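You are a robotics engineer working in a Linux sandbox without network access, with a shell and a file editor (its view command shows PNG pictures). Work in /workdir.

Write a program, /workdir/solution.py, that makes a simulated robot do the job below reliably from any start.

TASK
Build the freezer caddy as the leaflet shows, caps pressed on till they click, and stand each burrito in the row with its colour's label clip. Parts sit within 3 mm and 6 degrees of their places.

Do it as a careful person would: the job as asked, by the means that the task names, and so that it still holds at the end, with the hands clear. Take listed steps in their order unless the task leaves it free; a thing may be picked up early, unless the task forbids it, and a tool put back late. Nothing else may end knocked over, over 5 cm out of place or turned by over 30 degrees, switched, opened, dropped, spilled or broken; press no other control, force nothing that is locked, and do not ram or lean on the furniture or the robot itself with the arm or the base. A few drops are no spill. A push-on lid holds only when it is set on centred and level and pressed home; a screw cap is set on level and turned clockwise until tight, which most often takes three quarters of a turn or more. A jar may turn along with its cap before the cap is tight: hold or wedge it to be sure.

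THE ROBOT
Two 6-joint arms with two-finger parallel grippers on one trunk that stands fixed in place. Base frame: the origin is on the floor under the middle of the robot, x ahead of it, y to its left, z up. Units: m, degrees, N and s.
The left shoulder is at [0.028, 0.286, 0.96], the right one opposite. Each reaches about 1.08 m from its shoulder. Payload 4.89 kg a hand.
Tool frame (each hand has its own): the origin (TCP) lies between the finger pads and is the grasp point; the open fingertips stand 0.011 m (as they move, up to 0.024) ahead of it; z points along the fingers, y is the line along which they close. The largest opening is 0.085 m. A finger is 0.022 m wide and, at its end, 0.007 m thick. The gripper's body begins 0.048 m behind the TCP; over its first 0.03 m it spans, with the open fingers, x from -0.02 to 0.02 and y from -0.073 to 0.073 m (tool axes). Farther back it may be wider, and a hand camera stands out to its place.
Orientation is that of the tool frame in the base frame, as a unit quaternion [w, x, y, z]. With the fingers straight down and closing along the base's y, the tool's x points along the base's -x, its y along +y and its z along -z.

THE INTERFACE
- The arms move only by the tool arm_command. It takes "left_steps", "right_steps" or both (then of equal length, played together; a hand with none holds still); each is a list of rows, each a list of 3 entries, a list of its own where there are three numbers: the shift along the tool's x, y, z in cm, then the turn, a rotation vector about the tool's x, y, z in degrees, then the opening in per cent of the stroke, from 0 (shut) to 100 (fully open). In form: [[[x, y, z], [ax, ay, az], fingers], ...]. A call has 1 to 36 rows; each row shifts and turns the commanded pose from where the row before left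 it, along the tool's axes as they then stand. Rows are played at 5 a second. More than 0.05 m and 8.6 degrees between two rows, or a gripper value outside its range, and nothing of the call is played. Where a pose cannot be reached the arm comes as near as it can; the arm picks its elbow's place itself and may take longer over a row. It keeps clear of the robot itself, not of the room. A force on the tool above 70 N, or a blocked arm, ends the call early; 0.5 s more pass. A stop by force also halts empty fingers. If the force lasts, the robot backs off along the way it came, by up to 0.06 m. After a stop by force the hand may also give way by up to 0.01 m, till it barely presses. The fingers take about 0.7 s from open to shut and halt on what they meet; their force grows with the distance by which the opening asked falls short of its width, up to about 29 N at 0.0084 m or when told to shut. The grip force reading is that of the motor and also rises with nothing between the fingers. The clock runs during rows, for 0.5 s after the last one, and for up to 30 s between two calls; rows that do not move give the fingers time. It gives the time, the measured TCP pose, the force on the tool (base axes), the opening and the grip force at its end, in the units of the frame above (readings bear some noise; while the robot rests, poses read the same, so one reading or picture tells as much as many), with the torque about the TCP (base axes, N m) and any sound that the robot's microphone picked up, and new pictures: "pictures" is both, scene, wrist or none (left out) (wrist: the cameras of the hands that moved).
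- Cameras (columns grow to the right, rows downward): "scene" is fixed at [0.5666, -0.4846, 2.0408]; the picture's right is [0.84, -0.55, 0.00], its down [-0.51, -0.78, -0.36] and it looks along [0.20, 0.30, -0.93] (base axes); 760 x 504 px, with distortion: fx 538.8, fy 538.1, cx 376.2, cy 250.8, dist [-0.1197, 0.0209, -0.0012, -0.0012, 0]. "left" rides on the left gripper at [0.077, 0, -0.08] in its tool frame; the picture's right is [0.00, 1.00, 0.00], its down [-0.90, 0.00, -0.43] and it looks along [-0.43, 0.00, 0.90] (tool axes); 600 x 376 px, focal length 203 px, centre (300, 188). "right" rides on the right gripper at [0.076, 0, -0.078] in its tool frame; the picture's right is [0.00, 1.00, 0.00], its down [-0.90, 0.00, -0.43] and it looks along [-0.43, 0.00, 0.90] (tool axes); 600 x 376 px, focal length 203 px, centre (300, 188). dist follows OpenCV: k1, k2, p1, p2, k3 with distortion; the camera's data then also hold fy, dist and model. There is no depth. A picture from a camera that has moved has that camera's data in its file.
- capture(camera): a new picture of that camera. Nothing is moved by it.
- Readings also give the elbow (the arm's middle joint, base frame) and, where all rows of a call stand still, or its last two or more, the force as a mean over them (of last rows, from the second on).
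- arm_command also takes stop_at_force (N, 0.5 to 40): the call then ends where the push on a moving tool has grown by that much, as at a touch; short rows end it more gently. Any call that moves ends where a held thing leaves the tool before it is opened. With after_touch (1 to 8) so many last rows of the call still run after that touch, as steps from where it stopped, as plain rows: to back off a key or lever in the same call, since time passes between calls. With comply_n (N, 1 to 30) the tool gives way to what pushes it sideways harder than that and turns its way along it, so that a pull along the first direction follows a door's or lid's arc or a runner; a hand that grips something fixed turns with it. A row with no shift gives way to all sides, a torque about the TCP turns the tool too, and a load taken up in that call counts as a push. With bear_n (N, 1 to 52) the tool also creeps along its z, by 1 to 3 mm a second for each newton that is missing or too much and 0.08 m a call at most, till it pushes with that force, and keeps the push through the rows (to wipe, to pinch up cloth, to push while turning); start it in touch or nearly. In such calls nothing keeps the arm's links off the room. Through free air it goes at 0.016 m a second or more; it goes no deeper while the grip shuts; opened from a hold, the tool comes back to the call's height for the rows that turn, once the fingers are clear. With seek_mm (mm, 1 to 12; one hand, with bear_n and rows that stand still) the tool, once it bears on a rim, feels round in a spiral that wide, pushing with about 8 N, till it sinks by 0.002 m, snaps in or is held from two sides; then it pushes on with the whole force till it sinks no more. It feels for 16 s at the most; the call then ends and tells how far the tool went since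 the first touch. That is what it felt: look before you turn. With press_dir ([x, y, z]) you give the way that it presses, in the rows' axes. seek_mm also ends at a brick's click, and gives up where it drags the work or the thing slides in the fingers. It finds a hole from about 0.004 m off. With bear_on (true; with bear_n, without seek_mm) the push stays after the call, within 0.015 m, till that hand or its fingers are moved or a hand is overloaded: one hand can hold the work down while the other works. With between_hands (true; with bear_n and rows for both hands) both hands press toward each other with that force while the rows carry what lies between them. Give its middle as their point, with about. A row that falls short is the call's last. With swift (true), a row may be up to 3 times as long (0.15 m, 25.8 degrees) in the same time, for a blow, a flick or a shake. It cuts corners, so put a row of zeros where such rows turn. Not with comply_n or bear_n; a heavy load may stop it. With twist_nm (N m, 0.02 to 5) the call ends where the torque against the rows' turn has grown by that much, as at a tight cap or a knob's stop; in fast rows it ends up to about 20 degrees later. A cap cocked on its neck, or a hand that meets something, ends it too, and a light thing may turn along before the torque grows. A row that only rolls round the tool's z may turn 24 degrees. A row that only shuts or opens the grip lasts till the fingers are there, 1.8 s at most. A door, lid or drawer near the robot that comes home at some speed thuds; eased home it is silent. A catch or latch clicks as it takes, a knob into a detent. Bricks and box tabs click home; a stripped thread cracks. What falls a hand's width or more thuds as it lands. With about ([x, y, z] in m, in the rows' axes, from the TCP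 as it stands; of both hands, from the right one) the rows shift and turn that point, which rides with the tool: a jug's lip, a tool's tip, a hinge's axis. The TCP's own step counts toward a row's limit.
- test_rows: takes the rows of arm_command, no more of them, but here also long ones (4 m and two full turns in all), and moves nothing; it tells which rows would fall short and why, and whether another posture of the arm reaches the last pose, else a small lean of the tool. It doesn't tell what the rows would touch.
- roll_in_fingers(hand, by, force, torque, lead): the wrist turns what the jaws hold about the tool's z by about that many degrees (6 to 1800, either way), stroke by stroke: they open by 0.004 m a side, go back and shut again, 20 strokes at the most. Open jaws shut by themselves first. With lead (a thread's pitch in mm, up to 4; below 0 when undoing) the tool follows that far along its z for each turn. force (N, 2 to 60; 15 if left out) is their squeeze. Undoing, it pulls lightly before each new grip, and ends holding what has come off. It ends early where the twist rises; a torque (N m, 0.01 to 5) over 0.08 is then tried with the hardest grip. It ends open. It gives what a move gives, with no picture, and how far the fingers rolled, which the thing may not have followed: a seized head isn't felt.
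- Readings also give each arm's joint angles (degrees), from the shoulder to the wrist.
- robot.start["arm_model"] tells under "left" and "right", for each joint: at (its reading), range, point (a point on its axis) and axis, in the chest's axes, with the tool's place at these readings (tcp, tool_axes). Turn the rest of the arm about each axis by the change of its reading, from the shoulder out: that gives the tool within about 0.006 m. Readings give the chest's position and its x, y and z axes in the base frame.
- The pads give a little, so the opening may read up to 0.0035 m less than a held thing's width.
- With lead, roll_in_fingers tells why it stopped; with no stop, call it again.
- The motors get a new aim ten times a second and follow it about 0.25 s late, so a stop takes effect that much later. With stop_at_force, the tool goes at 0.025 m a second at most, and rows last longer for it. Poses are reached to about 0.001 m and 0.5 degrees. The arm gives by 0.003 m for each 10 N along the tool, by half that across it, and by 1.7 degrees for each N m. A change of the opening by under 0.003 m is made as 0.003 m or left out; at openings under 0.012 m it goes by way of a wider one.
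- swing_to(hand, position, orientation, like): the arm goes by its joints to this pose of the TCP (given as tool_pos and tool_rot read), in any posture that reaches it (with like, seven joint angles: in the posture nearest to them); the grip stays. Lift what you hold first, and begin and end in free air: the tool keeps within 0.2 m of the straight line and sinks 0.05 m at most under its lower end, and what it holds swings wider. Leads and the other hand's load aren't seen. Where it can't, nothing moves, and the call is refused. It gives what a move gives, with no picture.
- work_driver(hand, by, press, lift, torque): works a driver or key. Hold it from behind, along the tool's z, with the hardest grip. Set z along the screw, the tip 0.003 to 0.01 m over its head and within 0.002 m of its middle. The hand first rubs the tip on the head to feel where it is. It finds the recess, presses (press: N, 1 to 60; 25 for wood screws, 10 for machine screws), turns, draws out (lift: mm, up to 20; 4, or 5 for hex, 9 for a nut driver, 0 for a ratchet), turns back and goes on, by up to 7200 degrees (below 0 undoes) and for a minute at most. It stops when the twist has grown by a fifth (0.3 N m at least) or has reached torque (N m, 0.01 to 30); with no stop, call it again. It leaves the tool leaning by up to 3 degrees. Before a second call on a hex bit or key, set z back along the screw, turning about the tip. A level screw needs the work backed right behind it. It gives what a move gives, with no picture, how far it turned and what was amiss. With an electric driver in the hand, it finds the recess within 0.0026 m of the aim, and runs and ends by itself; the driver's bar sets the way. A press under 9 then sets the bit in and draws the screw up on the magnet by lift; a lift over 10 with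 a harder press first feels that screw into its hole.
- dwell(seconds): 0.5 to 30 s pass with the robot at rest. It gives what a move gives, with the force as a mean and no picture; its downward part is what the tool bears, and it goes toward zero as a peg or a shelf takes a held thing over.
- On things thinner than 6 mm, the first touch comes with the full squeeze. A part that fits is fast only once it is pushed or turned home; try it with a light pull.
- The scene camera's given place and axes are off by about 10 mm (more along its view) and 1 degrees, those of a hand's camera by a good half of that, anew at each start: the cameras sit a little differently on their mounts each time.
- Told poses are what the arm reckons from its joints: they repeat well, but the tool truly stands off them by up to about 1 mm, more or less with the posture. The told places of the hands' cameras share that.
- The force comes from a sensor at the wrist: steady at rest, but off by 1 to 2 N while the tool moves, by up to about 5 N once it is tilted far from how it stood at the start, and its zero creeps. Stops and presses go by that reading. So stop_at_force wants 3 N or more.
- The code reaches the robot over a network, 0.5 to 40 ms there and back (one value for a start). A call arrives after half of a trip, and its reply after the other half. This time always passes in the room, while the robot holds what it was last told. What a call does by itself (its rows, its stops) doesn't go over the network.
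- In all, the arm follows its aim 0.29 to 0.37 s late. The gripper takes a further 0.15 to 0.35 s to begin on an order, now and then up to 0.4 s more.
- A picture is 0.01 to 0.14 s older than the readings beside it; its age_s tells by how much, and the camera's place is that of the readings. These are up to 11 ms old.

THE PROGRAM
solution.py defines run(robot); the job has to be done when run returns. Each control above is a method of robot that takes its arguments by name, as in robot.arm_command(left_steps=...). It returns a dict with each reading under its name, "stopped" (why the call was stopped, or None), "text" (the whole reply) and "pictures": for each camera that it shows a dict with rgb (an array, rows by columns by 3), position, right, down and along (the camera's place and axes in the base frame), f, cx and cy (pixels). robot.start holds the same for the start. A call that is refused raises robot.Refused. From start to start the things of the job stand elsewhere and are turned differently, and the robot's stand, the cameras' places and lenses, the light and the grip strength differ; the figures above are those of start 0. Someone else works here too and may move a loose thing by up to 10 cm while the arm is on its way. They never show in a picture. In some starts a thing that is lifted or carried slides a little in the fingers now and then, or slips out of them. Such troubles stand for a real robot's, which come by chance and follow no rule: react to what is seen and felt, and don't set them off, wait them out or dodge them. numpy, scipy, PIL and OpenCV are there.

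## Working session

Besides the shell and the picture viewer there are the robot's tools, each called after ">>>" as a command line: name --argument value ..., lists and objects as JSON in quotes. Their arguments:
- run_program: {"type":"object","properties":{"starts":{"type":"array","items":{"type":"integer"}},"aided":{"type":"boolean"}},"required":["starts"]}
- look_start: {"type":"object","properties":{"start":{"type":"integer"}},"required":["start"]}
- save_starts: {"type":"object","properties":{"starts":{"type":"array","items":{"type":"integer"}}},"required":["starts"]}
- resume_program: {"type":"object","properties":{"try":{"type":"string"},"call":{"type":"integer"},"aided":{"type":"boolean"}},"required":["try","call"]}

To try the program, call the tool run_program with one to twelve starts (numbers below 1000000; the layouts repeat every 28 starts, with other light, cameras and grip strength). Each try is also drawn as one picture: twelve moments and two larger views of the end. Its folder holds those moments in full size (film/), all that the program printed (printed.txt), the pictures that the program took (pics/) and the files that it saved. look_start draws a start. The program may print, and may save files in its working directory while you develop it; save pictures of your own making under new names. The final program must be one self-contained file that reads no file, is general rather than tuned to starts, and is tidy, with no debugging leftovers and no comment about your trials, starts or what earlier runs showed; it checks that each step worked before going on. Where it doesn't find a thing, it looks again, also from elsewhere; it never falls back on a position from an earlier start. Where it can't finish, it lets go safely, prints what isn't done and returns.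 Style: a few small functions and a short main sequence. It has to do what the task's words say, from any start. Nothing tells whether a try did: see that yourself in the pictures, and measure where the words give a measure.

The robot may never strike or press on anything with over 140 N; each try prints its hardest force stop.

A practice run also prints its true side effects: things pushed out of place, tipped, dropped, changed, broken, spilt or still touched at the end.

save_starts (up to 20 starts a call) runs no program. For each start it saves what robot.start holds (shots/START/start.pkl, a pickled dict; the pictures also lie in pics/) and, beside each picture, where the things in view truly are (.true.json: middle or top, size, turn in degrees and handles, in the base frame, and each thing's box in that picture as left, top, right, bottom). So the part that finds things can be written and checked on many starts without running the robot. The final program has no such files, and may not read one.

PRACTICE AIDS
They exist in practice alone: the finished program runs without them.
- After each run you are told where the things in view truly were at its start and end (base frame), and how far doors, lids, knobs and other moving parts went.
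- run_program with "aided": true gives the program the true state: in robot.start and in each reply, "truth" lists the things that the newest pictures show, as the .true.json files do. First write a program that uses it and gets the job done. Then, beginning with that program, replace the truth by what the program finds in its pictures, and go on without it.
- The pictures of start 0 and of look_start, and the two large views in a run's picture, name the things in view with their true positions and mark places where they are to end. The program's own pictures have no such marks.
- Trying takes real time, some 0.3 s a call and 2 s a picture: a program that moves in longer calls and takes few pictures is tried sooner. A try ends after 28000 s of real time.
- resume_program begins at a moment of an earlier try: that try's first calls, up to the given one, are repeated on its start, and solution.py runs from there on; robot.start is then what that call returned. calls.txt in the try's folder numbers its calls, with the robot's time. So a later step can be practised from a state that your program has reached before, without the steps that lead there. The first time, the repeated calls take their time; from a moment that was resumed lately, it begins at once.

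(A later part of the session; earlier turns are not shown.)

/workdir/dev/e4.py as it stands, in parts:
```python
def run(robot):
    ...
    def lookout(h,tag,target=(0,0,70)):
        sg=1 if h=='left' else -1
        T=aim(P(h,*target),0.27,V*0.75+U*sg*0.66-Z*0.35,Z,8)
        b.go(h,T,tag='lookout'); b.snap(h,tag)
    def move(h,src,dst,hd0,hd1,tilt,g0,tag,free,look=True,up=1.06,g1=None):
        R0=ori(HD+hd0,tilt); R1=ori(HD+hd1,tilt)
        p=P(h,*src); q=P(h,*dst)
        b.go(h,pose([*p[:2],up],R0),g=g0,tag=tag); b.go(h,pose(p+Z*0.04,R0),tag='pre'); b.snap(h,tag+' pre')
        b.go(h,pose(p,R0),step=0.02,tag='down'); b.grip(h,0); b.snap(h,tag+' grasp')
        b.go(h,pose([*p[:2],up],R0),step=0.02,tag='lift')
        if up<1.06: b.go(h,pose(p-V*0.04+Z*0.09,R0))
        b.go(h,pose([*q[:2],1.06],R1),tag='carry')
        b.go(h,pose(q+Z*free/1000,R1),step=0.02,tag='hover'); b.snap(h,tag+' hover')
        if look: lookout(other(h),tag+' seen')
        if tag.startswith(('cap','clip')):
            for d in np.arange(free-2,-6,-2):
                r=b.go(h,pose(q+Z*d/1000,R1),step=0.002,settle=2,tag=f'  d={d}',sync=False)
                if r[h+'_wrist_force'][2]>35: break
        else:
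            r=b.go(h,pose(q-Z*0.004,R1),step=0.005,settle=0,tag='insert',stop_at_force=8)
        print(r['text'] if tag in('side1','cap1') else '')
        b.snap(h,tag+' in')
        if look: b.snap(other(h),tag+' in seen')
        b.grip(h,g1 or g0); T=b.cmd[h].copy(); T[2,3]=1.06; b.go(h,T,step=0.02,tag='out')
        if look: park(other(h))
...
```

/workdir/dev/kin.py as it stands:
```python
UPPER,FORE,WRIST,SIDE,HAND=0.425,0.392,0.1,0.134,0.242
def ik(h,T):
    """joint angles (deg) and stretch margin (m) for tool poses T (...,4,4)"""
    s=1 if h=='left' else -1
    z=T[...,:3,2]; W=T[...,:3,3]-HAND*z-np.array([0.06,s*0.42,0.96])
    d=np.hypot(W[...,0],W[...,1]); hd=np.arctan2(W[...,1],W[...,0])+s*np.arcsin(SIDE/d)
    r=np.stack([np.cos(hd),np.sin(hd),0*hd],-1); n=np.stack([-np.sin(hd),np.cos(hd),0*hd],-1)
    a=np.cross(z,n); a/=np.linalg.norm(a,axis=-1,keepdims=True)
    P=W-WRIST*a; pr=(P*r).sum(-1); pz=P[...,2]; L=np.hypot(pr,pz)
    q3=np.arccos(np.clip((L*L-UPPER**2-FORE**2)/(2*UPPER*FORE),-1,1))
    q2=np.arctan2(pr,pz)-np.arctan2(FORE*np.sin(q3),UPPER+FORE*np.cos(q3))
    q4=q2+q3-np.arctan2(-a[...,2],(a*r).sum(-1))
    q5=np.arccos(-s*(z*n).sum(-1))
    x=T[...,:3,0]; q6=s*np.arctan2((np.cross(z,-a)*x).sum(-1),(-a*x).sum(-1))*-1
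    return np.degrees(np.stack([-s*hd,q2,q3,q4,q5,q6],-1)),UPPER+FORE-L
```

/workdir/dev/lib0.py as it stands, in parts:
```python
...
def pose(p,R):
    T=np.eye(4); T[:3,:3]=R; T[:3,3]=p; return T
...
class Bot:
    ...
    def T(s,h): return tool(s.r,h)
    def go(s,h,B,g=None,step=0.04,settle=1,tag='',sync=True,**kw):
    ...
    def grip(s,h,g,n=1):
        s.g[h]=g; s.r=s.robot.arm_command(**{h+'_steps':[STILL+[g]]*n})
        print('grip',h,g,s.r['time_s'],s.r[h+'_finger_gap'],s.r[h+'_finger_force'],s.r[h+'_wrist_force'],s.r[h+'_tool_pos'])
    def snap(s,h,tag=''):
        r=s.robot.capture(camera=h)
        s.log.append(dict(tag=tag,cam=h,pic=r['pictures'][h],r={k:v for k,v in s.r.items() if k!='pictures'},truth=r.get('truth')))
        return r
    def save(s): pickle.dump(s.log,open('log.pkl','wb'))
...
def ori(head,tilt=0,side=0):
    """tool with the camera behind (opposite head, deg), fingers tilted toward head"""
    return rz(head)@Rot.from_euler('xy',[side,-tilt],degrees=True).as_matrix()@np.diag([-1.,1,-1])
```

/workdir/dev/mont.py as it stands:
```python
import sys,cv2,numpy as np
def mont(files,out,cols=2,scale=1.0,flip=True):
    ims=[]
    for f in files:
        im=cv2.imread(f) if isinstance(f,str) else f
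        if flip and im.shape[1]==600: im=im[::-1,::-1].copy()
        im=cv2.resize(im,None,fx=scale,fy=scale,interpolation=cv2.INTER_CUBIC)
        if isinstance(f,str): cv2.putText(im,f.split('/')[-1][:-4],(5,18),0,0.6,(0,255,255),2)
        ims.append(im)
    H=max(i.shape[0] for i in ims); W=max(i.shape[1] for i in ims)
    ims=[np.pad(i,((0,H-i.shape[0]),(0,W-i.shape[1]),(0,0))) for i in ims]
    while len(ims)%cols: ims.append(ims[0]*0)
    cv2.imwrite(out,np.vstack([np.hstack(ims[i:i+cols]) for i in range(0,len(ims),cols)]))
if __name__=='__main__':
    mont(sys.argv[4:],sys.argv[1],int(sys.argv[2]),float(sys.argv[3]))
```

View /workdir/runs/008_start3/film.png

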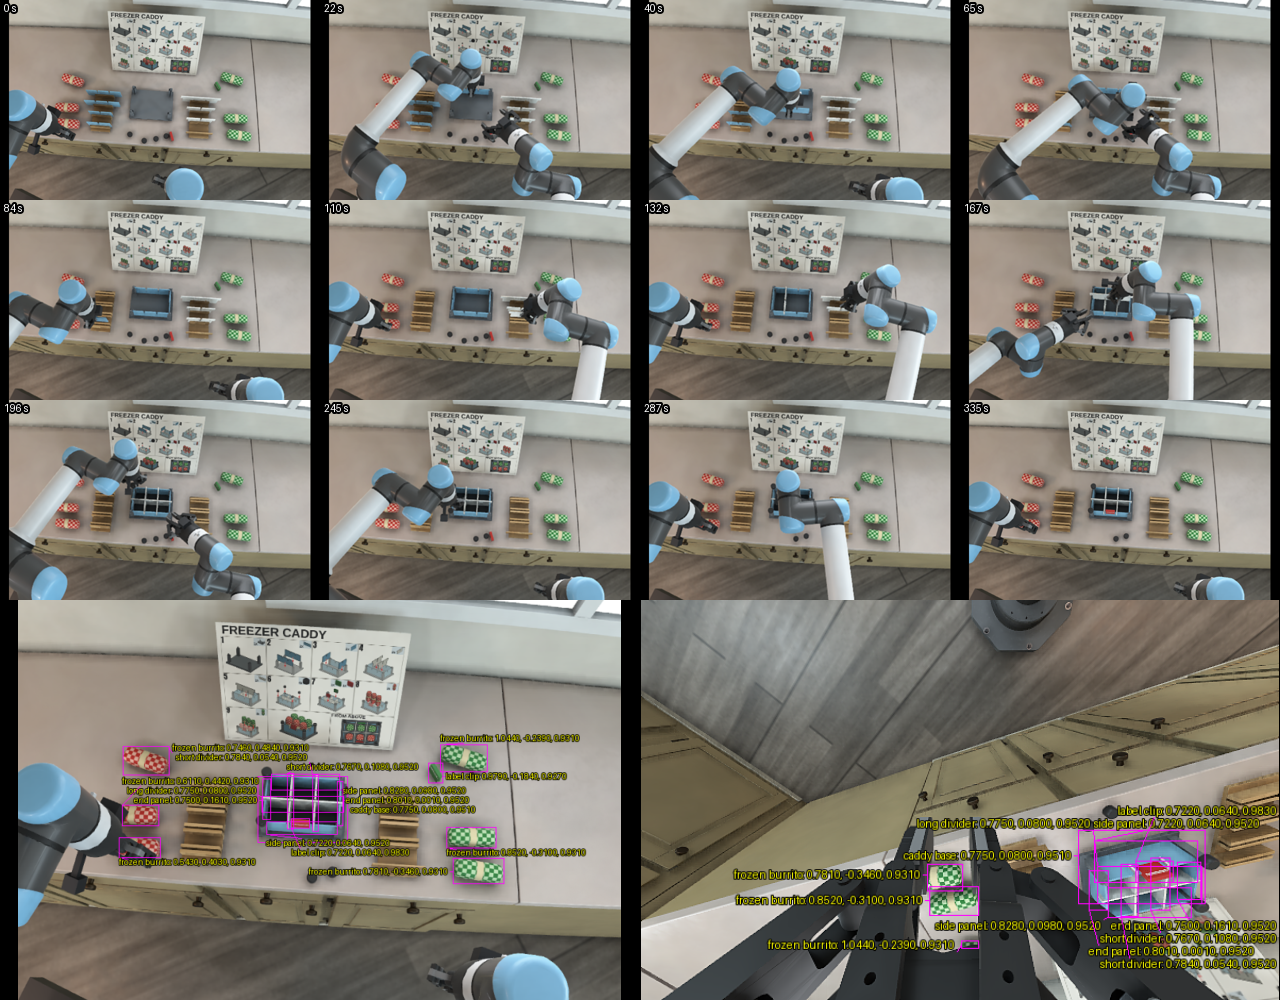

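```bash
cd /workdir; P=runs/008_start3/pics; python3 dev/mont.py v/a.png 2 1.3 $P/159_left.png $P/163_left.png $P/167_left.png $P/169_right.png $P/182_left.png $P/183_right.png; python3 dev/mont.py v/b.png 2 1.3 $P/216_right.png $P/219_right.png $P/224_left.png $P/228_left.png $P/233_left.png $P/239_right.png $P/273_left.png $P/276_right.png; tail -5 runs/008_start3/calls.txt
```

```text
236 329.4 s arm_command
237 332.2 s arm_command
238 332.2 s capture
239 335.1 s arm_command
240 335.1 s capture
```

View /workdir/v/a.png

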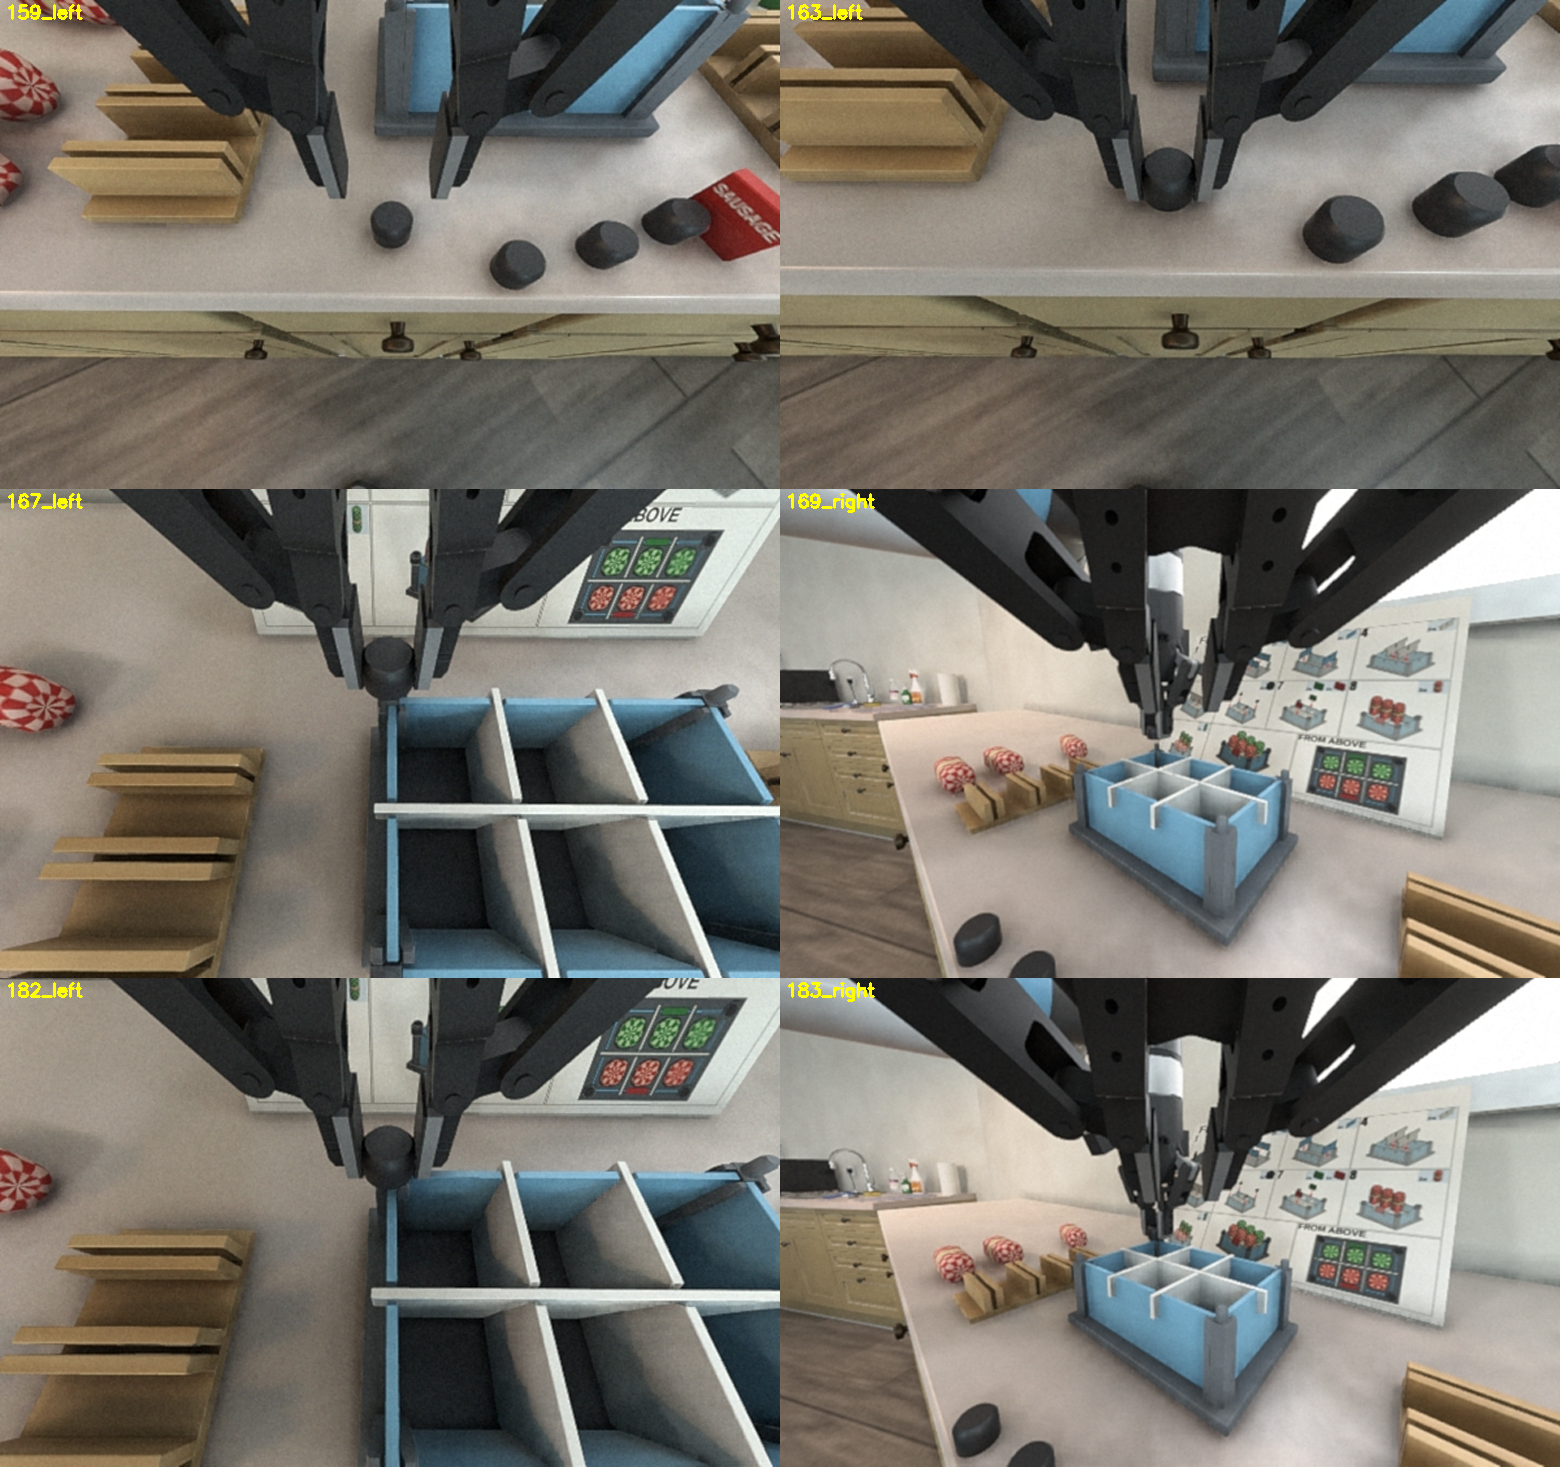

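View /workdir/v/b.png

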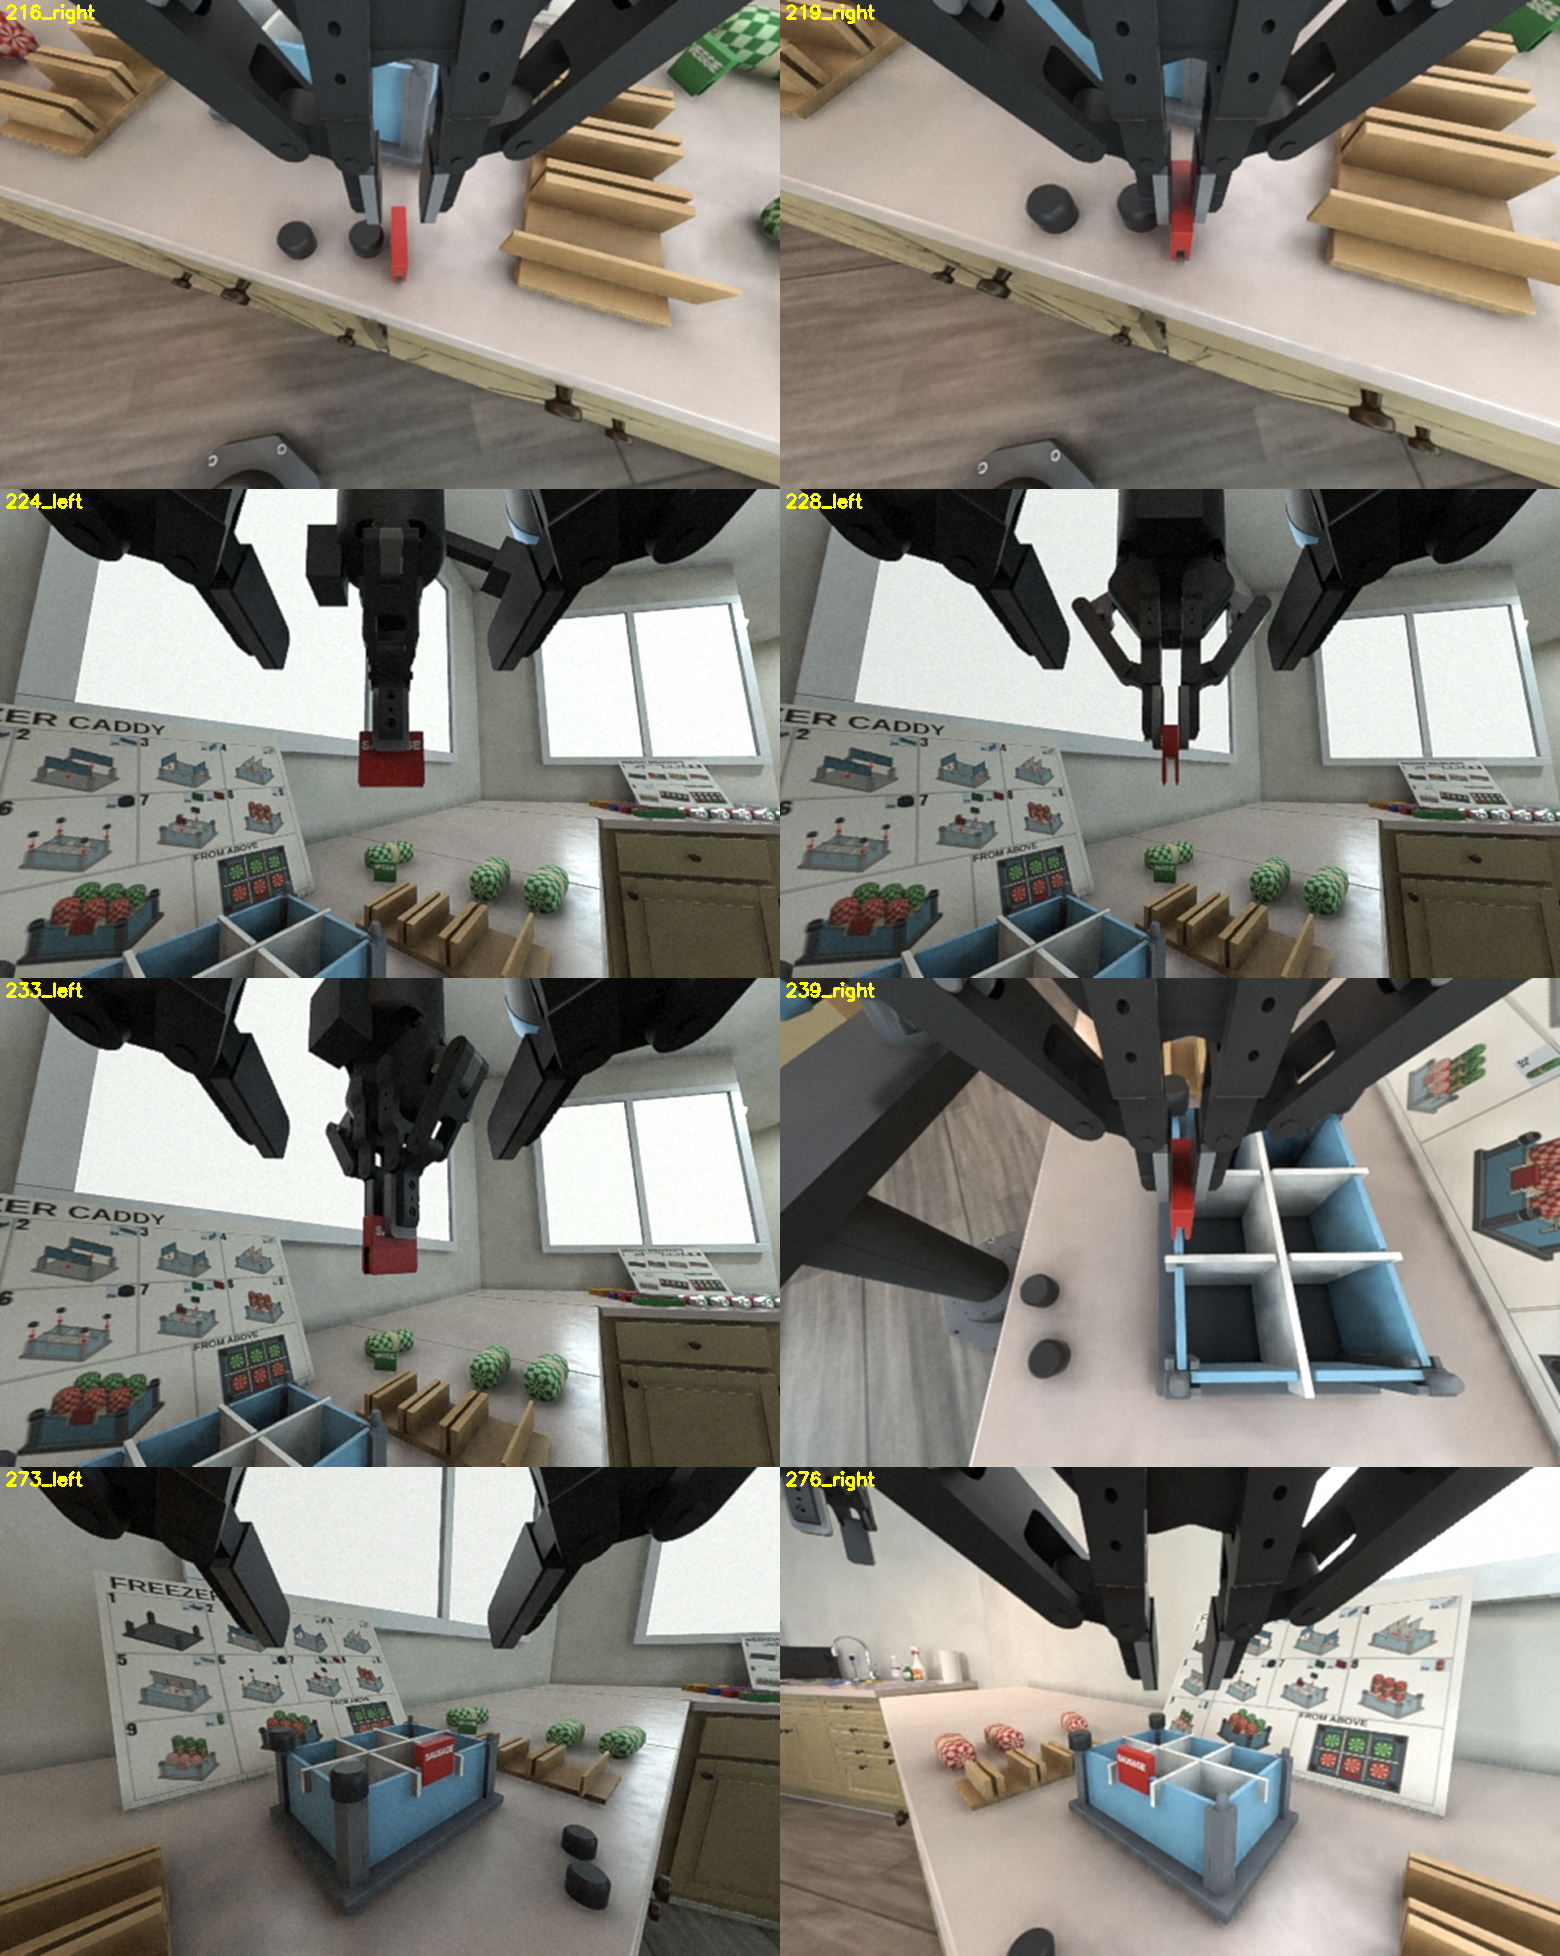

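```bash
cd /workdir; grep -n "209.5\|241.7" runs/008_start3/calls.txt; cd dev; python3 - <<'E'
s=open('e4.py').read()
j=s.index("    def move(")
s=s[:j]+'''
    h='left'; T=b.T(h); T[2,3]-=0.0056; b.cmd[h]=T.copy()
    for d in range(12):
        T[2,3]-=0.002
        r=b.go(h,T.copy(),step=0.002,settle=2,tag=f'  d={d}',sync=False)
        print([l for l in r['text'].split('\\n') if not l.startswith(('left','right','chest','time'))])
        if r[h+'_wrist_force'][2]>42: break
    b.grip(h,45); T[2,3]=1.06; b.go(h,T); park('left'); park('right')
    # second cap: set on, let go, press with shut tilted fingertips
    R0=ori(HD,0); p=P(h,-22.3,-172.3,26); q=P(h,-86,-58,26+73)
    b.go(h,pose([*p[:2],1.06],R0),g=45); b.go(h,pose(p+Z*0.03,R0)); b.go(h,pose(p,R0),step=0.02); b.grip(h,0); b.go(h,pose([*p[:2],1.06],R0)); b.go(h,pose([*q[:2],1.06],R0)); b.go(h,pose(q+Z*0.016,R0))
    b.go(h,pose(q+Z*0.006,R0)); b.grip(h,45); b.go(h,pose([*q[:2],1.06],R0)); b.snap(h,'cap dropped'); lookout('right','cap dropped'); park('right')
    R1=ori(HD,25); tip=P(h,-86,-58,72+16); t=tip-R1[:,2]*0.024
    b.go(h,pose(t+Z*0.03,R1),g=0); b.go(h,pose(t+Z*0.012,R1))
    for d in range(10,-24,-2):
        r=b.go(h,pose(t+Z*d/1000,R1),step=0.002,settle=2,tag=f'  d={d}',sync=False)
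        print([l for l in r['text'].split('\\n') if not l.startswith(('left','right','chest','time'))])
        if r[h+'_wrist_force'][2]>42: break
    b.snap(h,'pressed'); b.go(h,pose(t+Z*0.04,R1)); park(h)
    for h in ('left','right'):
        lookout(h,'end'); park(h)
    b.save()
'''
open('e5.py','w').write(s)
E
cat lib0.py kin.py e5.py > ../solution.py
```

```text
151:151 209.5 s arm_command
152:152 209.5 s capture
153:153 209.5 s capture
176:176 241.7 s arm_command
177:177 241.7 s capture
```

>>> resume_program --try "008_start3" --call 151 --aided true

```text
start 3: the program ran to its end; ended at 296 s after 57 calls; force stops 0; side effects: none; picture: runs/009_start3/film.png
truly, at the start (base frame, m): caddy base middle [0.775, 0.08, 0.951], turned -72.0 degrees; side panel middle [0.687, 0.288, 0.948], turned -72.0 degrees; end panel middle [0.592, 0.258, 0.948], turned -72.0 degrees; short divider middle [0.777, -0.155, 0.948], turned -72.0 degrees; side panel middle [0.735, 0.304, 0.948], turned -72.0 degrees; end panel middle [0.64, 0.273, 0.948], turned -72.0 degrees; short divider middle [0.825, -0.14, 0.948], turned -72.0 degrees; long divider middle [0.872, -0.125, 0.948], turned -72.0 degrees; label clip middle [0.665, -0.061, 0.927], turned -144.0 degrees; frozen burrito middle [0.543, 0.403, 0.931], turned 18.0 degrees; frozen burrito middle [0.611, 0.442, 0.931], turned 19.0 degrees; frozen burrito middle [0.746, 0.484, 0.931], turned 3.0 degrees; label clip middle [0.979, -0.184, 0.927], turned -133.0 degrees; frozen burrito middle [0.781, -0.346, 0.931], turned 11.0 degrees; frozen burrito middle [0.852, -0.31, 0.931], turned -161.0 degrees; frozen burrito middle [1.044, -0.239, 0.931], turned -179.0 degrees
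truly, at the end (base frame, m): caddy base middle [0.775, 0.08, 0.951], turned -72.0 degrees; side panel middle [0.722, 0.063, 0.952], turned -72.0 degrees; end panel middle [0.75, 0.161, 0.952], turned 18.0 degrees; short divider middle [0.767, 0.107, 0.952], turned -163.0 degrees; side panel middle [0.829, 0.097, 0.952], turned -72.0 degrees; end panel middle [0.801, 0.001, 0.952], turned 18.0 degrees; short divider middle [0.784, 0.054, 0.952], turned -163.0 degrees; long divider middle [0.776, 0.08, 0.952], turned -72.0 degrees; label clip middle [0.665, -0.061, 0.927], turned -144.0 degrees; frozen burrito middle [0.543, 0.403, 0.931], turned 18.0 degrees; frozen burrito middle [0.611, 0.442, 0.931], turned 19.0 degrees; frozen burrito middle [0.746, 0.484, 0.931], turned 3.0 degrees; label clip middle [0.979, -0.184, 0.927], turned -133.0 degrees; frozen burrito middle [0.781, -0.346, 0.931], turned 11.0 degrees; frozen burrito middle [0.852, -0.31, 0.931], turned -161.0 degrees; frozen burrito middle [1.044, -0.239, 0.931], turned -179.0 degrees
8 F [0.3, -1.1, 1.8] [0.12, 0.15, 0.04] 0.0 23.6 
[]
  d=8 left 261.6 e [ 0.4 -0.5 -0.1] [-0.16 -0.04  0.11] q3 93.0 F [0.1, -0.9, 2.0] [0.09, 0.13, 0.03] 0.0 23.6 
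[]
  d=6 left 263.0 e [ 0.2 -0.6  1.5] [-0.02 -0.02  0.2 ] q3 93.1 F [-0.5, -1.0, 5.3] [0.11, 0.13, 0.03] 0.0 20.0 
[]
  d=4 left 264.5 e [-0.2 -0.5  2.8] [-0.02 -0.02  0.2 ] q3 93.2 F [-0.9, -0.7, 6.6] [0.1, 0.16, 0.04] 0.0 19.7 
[]
  d=2 left 265.9 e [-0.4 -1.1  4.2] [-0.05 -0.02  0.09] q3 93.2 F [-3.0, -1.0, 8.9] [0.06, 0.17, 0.03] 0.0 20.1 
[]
  d=0 left 267.4 e [-0.9 -1.2  5.9] [-0.01 -0.13  0.2 ] q3 93.4 F [-3.7, -0.7, 12.9] [0.11, 0.21, 0.05] 0.0 19.5 
[]
  d=-2 left 268.8 e [-0.9 -1.2  7.8] [ 0.12 -0.25  0.15] q3 93.4 F [-5.1, -0.8, 17.0] [0.08, 0.25, 0.04] 0.0 19.7 
[]
  d=-4 left 270.3 e [-1.2 -1.2  9.4] [ 0.09 -0.25  0.04] q3 93.5 F [-5.2, -0.5, 19.3] [0.07, 0.33, 0.06] 0.0 20.4 
[]
  d=-6 left 271.7 e [-1.2 -1.3 11.3] [-0.02 -0.27  0.06] q3 93.5 F [-6.1, -0.4, 22.4] [0.09, 0.33, 0.07] 0.0 20.1 
[]
  d=-8 left 273.2 e [-1.4 -1.4 13.1] [ 0.11 -0.36  0.04] q3 93.6 F [-7.1, 0.1, 26.1] [0.07, 0.36, 0.06] 0.0 19.7 
[]
  d=-10 left 274.6 e [-1.7 -1.6 14.9] [ 0.11 -0.36  0.04] q3 93.7 F [-8.9, 0.1, 29.5] [0.09, 0.38, 0.08] 0.0 20.0 
[]
  d=-12 left 276.1 e [-2.1 -1.7 16.7] [ 0.09 -0.35 -0.07] q3 93.8 F [-11.2, 0.2, 33.3] [0.06, 0.38, 0.06] 0.0 19.7 
[]
  d=-14 left 277.5 e [-2.8 -2.1 18.4] [ 0.09 -0.35 -0.07] q3 93.9 F [-12.4, 0.0, 34.7] [0.1, 0.47, 0.09] 0.0 19.9 
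[]
  d=-16 left 279.0 e [-4.5 -2.8 19.5] [ 0.33 -0.32 -0.01] q3 94.2 F [-16.1, -3.5, 37.8] [0.07, 0.53, 0.12] 0.0 20.0 
[]
  d=-18 left 280.4 e [-4.2 -3.1 21.5] [ 0.22 -0.34  0.01] q3 94.0 F [-18.3, -1.8, 41.0] [0.11, 0.56, 0.14] 0.0 20.0 
[]
  d=-20 left 281.9 e [-4.4 -2.9 23.3] [ 0.37 -0.55 -0.02] q3 94.3 F [-17.8, -3.4, 44.8] [0.1, 0.49, 0.12] 0.0 20.1 
[]
 left 283.0 e [  5.4   2.6 -23.6] [-0.02  0.57  0.1 ] q3 91.4 F [-0.4, -0.9, 1.7] [0.09, 0.07, 0.0] 0.0 24.0 
park left 285.4 e [-0.6 -1.7  1.4] [-0.23  0.23 -0.23] q3 87.7 F [-1.0, 0.3, -0.5] [-0.03, -0.19, 0.04] 0.0 23.9 
lookout left 287.9 e [0.4 0.7 0.4] [-0.01 -0.05  0.16] q3 118.7 F [-0.2, 0.3, 2.3] [0.11, 0.24, -0.08] 0.0 24.3 
park left 290.4 e [-0.7 -0.3  0.3] [-0.11  0.   -0.11] q3 88.1 F [-0.3, -0.5, 0.0] [0.08, -0.08, 0.0] 0.0 24.1 
lookout right 293.2 e [ 1.7 -0.5  1. ] [ 0.12 -0.04  0.23] q3 98.9 F [-0.2, -1.3, 2.6] [-0.12, 0.09, 0.16] 0.0208 0.1 
park right 296.1 e [-0.6  0.2 -0.5] [ 0.   -0.11 -0.11] q3 88.3 F [0.4, 0.2, 0.5] [-0.02, 0.08, -0.03] 0.0208 0.0
```

```bash
cd /workdir; cut -c1-260 runs/009_start3/printed.txt | grep -v '^\[\]'; ls runs/009_start3/pics/*.png
```

```text
  d=0 left 210.9 e [-0.1  0.4  6.5] [-0. -0.  0.] q3 53.6 F [2.5, 1.3, 11.3] [0.03, -0.09, 0.03] 0.0235 30.0 {'heard': 'snap'}
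['heard: snap']
  d=1 left 212.4 e [-0.2  0.4  8.5] [0.   0.   0.11] q3 53.6 F [2.2, 1.5, 15.3] [0.02, 0.01, 0.0] 0.0235 29.4 
  d=2 left 213.8 e [-0.3  0.4 10.3] [ 0.02 -0.11  0.11] q3 53.7 F [1.6, 1.7, 18.2] [0.05, -0.04, 0.0] 0.0235 29.6 
  d=3 left 215.3 e [-0.3  0.3 11. ] [ 0.02 -0.11  0.11] q3 53.9 F [1.0, 2.1, 17.9] [-0.04, -0.1, -0.01] 0.0235 29.8 
  d=4 left 216.7 e [-0.5  0.1 11.6] [0.   0.   0.11] q3 53.9 F [-1.5, 1.8, 20.5] [-0.04, -0.02, 0.01] 0.0235 29.5 
  d=5 left 218.2 e [-0.5  0.1 13.6] [0.23 0.04 0.11] q3 54.0 F [-1.5, 1.9, 23.6] [-0.11, 0.04, 0.01] 0.0235 29.3 
  d=6 left 219.6 e [-0.5  0.2 15.5] [0.23 0.04 0.11] q3 54.1 F [-1.8, 2.2, 27.4] [-0.14, 0.07, 0.01] 0.0235 29.4 
  d=7 left 221.1 e [-0.5  0.2 17.5] [ 0.36 -0.06  0.11] q3 54.3 F [-2.6, 2.6, 30.5] [-0.2, 0.04, 0.02] 0.0235 30.1 
  d=8 left 222.5 e [-0.5  0.2 19.4] [ 0.51 -0.27  0.11] q3 54.6 F [-0.6, 3.2, 33.8] [-0.17, 0.05, 0.01] 0.0235 30.0 
  d=9 left 224.0 e [-0.5  0.2 21.4] [ 0.52 -0.38 -0.  ] q3 54.7 F [-1.0, 3.1, 35.8] [-0.19, 0.03, 0.0] 0.0235 29.8 
  d=10 left 225.4 e [-0.5  0.2 23.3] [ 0.65 -0.48  0.11] q3 54.9 F [-1.8, 3.5, 39.1] [-0.2, -0.05, 0.02] 0.0235 29.4 
  d=11 left 226.9 e [-0.5  0.3 25.3] [ 0.77 -0.46  0.11] q3 55.0 F [-1.6, 3.8, 42.6] [-0.24, 0.01, 0.01] 0.0235 29.8 
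grip left 45 228.7 0.0383 0.2 [-0.2, 0.0, 0.4] [0.8053, 0.1805, 1.0047]
 left 230.0 e [  0.3  -0.8 -23.9] [-1.16  0.75 -0.34] q3 47.9 F [-0.5, -0.1, -0.4] [0.02, -0.09, 0.0] 0.0383 0.1 
park left 232.8 e [-0.5 -0.1 -0.2] [-0.11 -0.23  0.  ] q3 88.3 F [0.1, 0.3, -0.7] [-0.04, -0.01, 0.03] 0.0383 0.0 
park right 235.7 e [ 0.1 -0.2 -0.2] [-0.23  0.    0.  ] q3 88.2 F [0.3, 0.3, -0.1] [-0.04, 0.03, 0.01] 0.0208 0.0 
 left 238.1 e [-0.3 -0.2  0.2] [0.21 0.15 0.14] q3 76.3 F [-0.4, 1.1, 0.9] [-0.15, -0.07, 0.03] 0.0383 0.1 
 left 239.6 e [-0.4  0.4 -0.4] [0.08 0.24 0.14] q3 85.9 F [-0.4, 0.5, 0.9] [-0.07, -0.08, 0.05] 0.0383 0.1 
 left 240.8 e [0.2 0.4 0.5] [-0.4  -0.41 -0.31] q3 88.1 F [-0.6, 0.3, -0.2] [-0.05, -0.09, 0.03] 0.0383 0.1 
grip left 0 242.3 0.024 29.7 [-0.4, 0.5, -0.1] [0.6044, 0.0494, 0.9369]
 left 243.9 e [-0.   0.2 -0.2] [0.11 0.02 0.03] q3 76.4 F [-0.2, 0.3, -0.5] [-0.04, -0.06, 0.01] 0.024 29.6 
 left 245.6 e [ 0.5 -0.   0.1] [0.08 0.24 0.14] q3 69.2 F [-0.5, 0.4, -0.6] [-0.07, -0.09, 0.02] 0.024 29.6 
 left 246.6 e [-0.4 -0.4 -0.3] [ 0.15 -0.21  0.14] q3 73.9 F [-0.3, 0.3, 0.5] [-0.04, -0.06, 0.02] 0.024 29.6 
 left 247.7 e [0.9 0.8 0.4] [-0.28  0.3  -0.2 ] q3 74.2 F [0.6, 0.3, 0.0] [-0.03, 0.08, 0.05] 0.024 30.1 
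grip left 45 248.9 0.0381 0.0 [0.4, 0.7, -0.2] [0.6945, 0.1452, 1.0157]
 left 250.2 e [-0.5 -0.3 -0.5] [ 0.26 -0.19 -0.2 ] q3 70.0 F [-0.4, 0.3, 0.0] [-0.06, -0.1, 0.02] 0.0381 0.0 
lookout right 253.1 e [-0.2 -0.3 -0.5] [-0.02 -0.08 -0.05] q3 99.3 F [-0.9, -2.3, 2.4] [-0.03, 0.02, 0.14] 0.0208 0.0 
park right 256.0 e [0.  0.3 1.1] [ 0.23  0.23 -0.11] q3 87.8 F [0.4, 0.2, 0.7] [-0.01, 0.03, -0.02] 0.0208 0.1 
 left 257.6 e [-0.4  0.6  0.1] [-0.02 -0.02  0.2 ] q3 91.2 F [0.1, -0.7, 2.3] [0.04, 0.17, 0.02] 0.0 23.4 
 left 258.7 e [ 0.4 -0.7  0.1] [-0.16 -0.04  0.11] q3 92.6 F [0.1, -0.8, 2.1] [0.05, 0.14, 0.02] 0.0 24.1 
  d=10 left 260.1 e [ 0.5 -0.7 -0.3] [-0.16 -0.04  0.11] q3 92.8 F [0.3, -1.1, 1.8] [0.12, 0.15, 0.04] 0.0 23.6 
  d=8 left 261.6 e [ 0.4 -0.5 -0.1] [-0.16 -0.04  0.11] q3 93.0 F [0.1, -0.9, 2.0] [0.09, 0.13, 0.03] 0.0 23.6 
  d=6 left 263.0 e [ 0.2 -0.6  1.5] [-0.02 -0.02  0.2 ] q3 93.1 F [-0.5, -1.0, 5.3] [0.11, 0.13, 0.03] 0.0 20.0 
  d=4 left 264.5 e [-0.2 -0.5  2.8] [-0.02 -0.02  0.2 ] q3 93.2 F [-0.9, -0.7, 6.6] [0.1, 0.16, 0.04] 0.0 19.7 
  d=2 left 265.9 e [-0.4 -1.1  4.2] [-0.05 -0.02  0.09] q3 93.2 F [-3.0, -1.0, 8.9] [0.06, 0.17, 0.03] 0.0 20.1 
  d=0 left 267.4 e [-0.9 -1.2  5.9] [-0.01 -0.13  0.2 ] q3 93.4 F [-3.7, -0.7, 12.9] [0.11, 0.21, 0.05] 0.0 19.5 
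  d=-2 left 268.8 e [-0.9 -1.2  7.8] [ 0.12 -0.25  0.15] q3 93.4 F [-5.1, -0.8, 17.0] [0.08, 0.25, 0.04] 0.0 19.7 
  d=-4 left 270.3 e [-1.2 -1.2  9.4] [ 0.09 -0.25  0.04] q3 93.5 F [-5.2, -0.5, 19.3] [0.07, 0.33, 0.06] 0.0 20.4 
  d=-6 left 271.7 e [-1.2 -1.3 11.3] [-0.02 -0.27  0.06] q3 93.5 F [-6.1, -0.4, 22.4] [0.09, 0.33, 0.07] 0.0 20.1 
  d=-8 left 273.2 e [-1.4 -1.4 13.1] [ 0.11 -0.36  0.04] q3 93.6 F [-7.1, 0.1, 26.1] [0.07, 0.36, 0.06] 0.0 19.7 
  d=-10 left 274.6 e [-1.7 -1.6 14.9] [ 0.11 -0.36  0.04] q3 93.7 F [-8.9, 0.1, 29.5] [0.09, 0.38, 0.08] 0.0 20.0 
  d=-12 left 276.1 e [-2.1 -1.7 16.7] [ 0.09 -0.35 -0.07] q3 93.8 F [-11.2, 0.2, 33.3] [0.06, 0.38, 0.06] 0.0 19.7 
  d=-14 left 277.5 e [-2.8 -2.1 18.4] [ 0.09 -0.35 -0.07] q3 93.9 F [-12.4, 0.0, 34.7] [0.1, 0.47, 0.09] 0.0 19.9 
  d=-16 left 279.0 e [-4.5 -2.8 19.5] [ 0.33 -0.32 -0.01] q3 94.2 F [-16.1, -3.5, 37.8] [0.07, 0.53, 0.12] 0.0 20.0 
  d=-18 left 280.4 e [-4.2 -3.1 21.5] [ 0.22 -0.34  0.01] q3 94.0 F [-18.3, -1.8, 41.0] [0.11, 0.56, 0.14] 0.0 20.0 
  d=-20 left 281.9 e [-4.4 -2.9 23.3] [ 0.37 -0.55 -0.02] q3 94.3 F [-17.8, -3.4, 44.8] [0.1, 0.49, 0.12] 0.0 20.1 
 left 283.0 e [  5.4   2.6 -23.6] [-0.02  0.57  0.1 ] q3 91.4 F [-0.4, -0.9, 1.7] [0.09, 0.07, 0.0] 0.0 24.0 
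park left 285.4 e [-0.6 -1.7  1.4] [-0.23  0.23 -0.23] q3 87.7 F [-1.0, 0.3, -0.5] [-0.03, -0.19, 0.04] 0.0 23.9 
lookout left 287.9 e [0.4 0.7 0.4] [-0.01 -0.05  0.16] q3 118.7 F [-0.2, 0.3, 2.3] [0.11, 0.24, -0.08] 0.0 24.3 
park left 290.4 e [-0.7 -0.3  0.3] [-0.11  0.   -0.11] q3 88.1 F [-0.3, -0.5, 0.0] [0.08, -0.08, 0.0] 0.0 24.1 
lookout right 293.2 e [ 1.7 -0.5  1. ] [ 0.12 -0.04  0.23] q3 98.9 F [-0.2, -1.3, 2.6] [-0.12, 0.09, 0.16] 0.0208 0.1 
park right 296.1 e [-0.6  0.2 -0.5] [ 0.   -0.11 -0.11] q3 88.3 F [0.4, 0.2, 0.5] [-0.02, 0.08, -0.03] 0.0208 0.0 
runs/009_start3/pics/213_left.png
runs/009_start3/pics/215_right.png
runs/009_start3/pics/237_left.png
runs/009_start3/pics/242_left.png
runs/009_start3/pics/245_right.png
```

```bash
cd /workdir; P=runs/009_start3/pics; python3 - <<'E'
import cv2,numpy as np
P='runs/009_start3/pics/'
ims=[]
for f,(x,y) in (('213_left',(300,190)),('215_right',(260,260)),('237_left',(300,190)),('242_left',(260,260)),('245_right',(260,260))):
    im=cv2.imread(P+f+'.png')[::-1,::-1]
    ims.append(cv2.resize(im[y-75:y+75,x-100:x+100],None,fx=4,fy=4,interpolation=cv2.INTER_CUBIC))
ims.append(ims[0]*0)
cv2.imwrite('v/a.png',np.vstack([np.hstack(ims[i:i+2]) for i in (0,2,4)]))
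E
```

```text
(no output)
```

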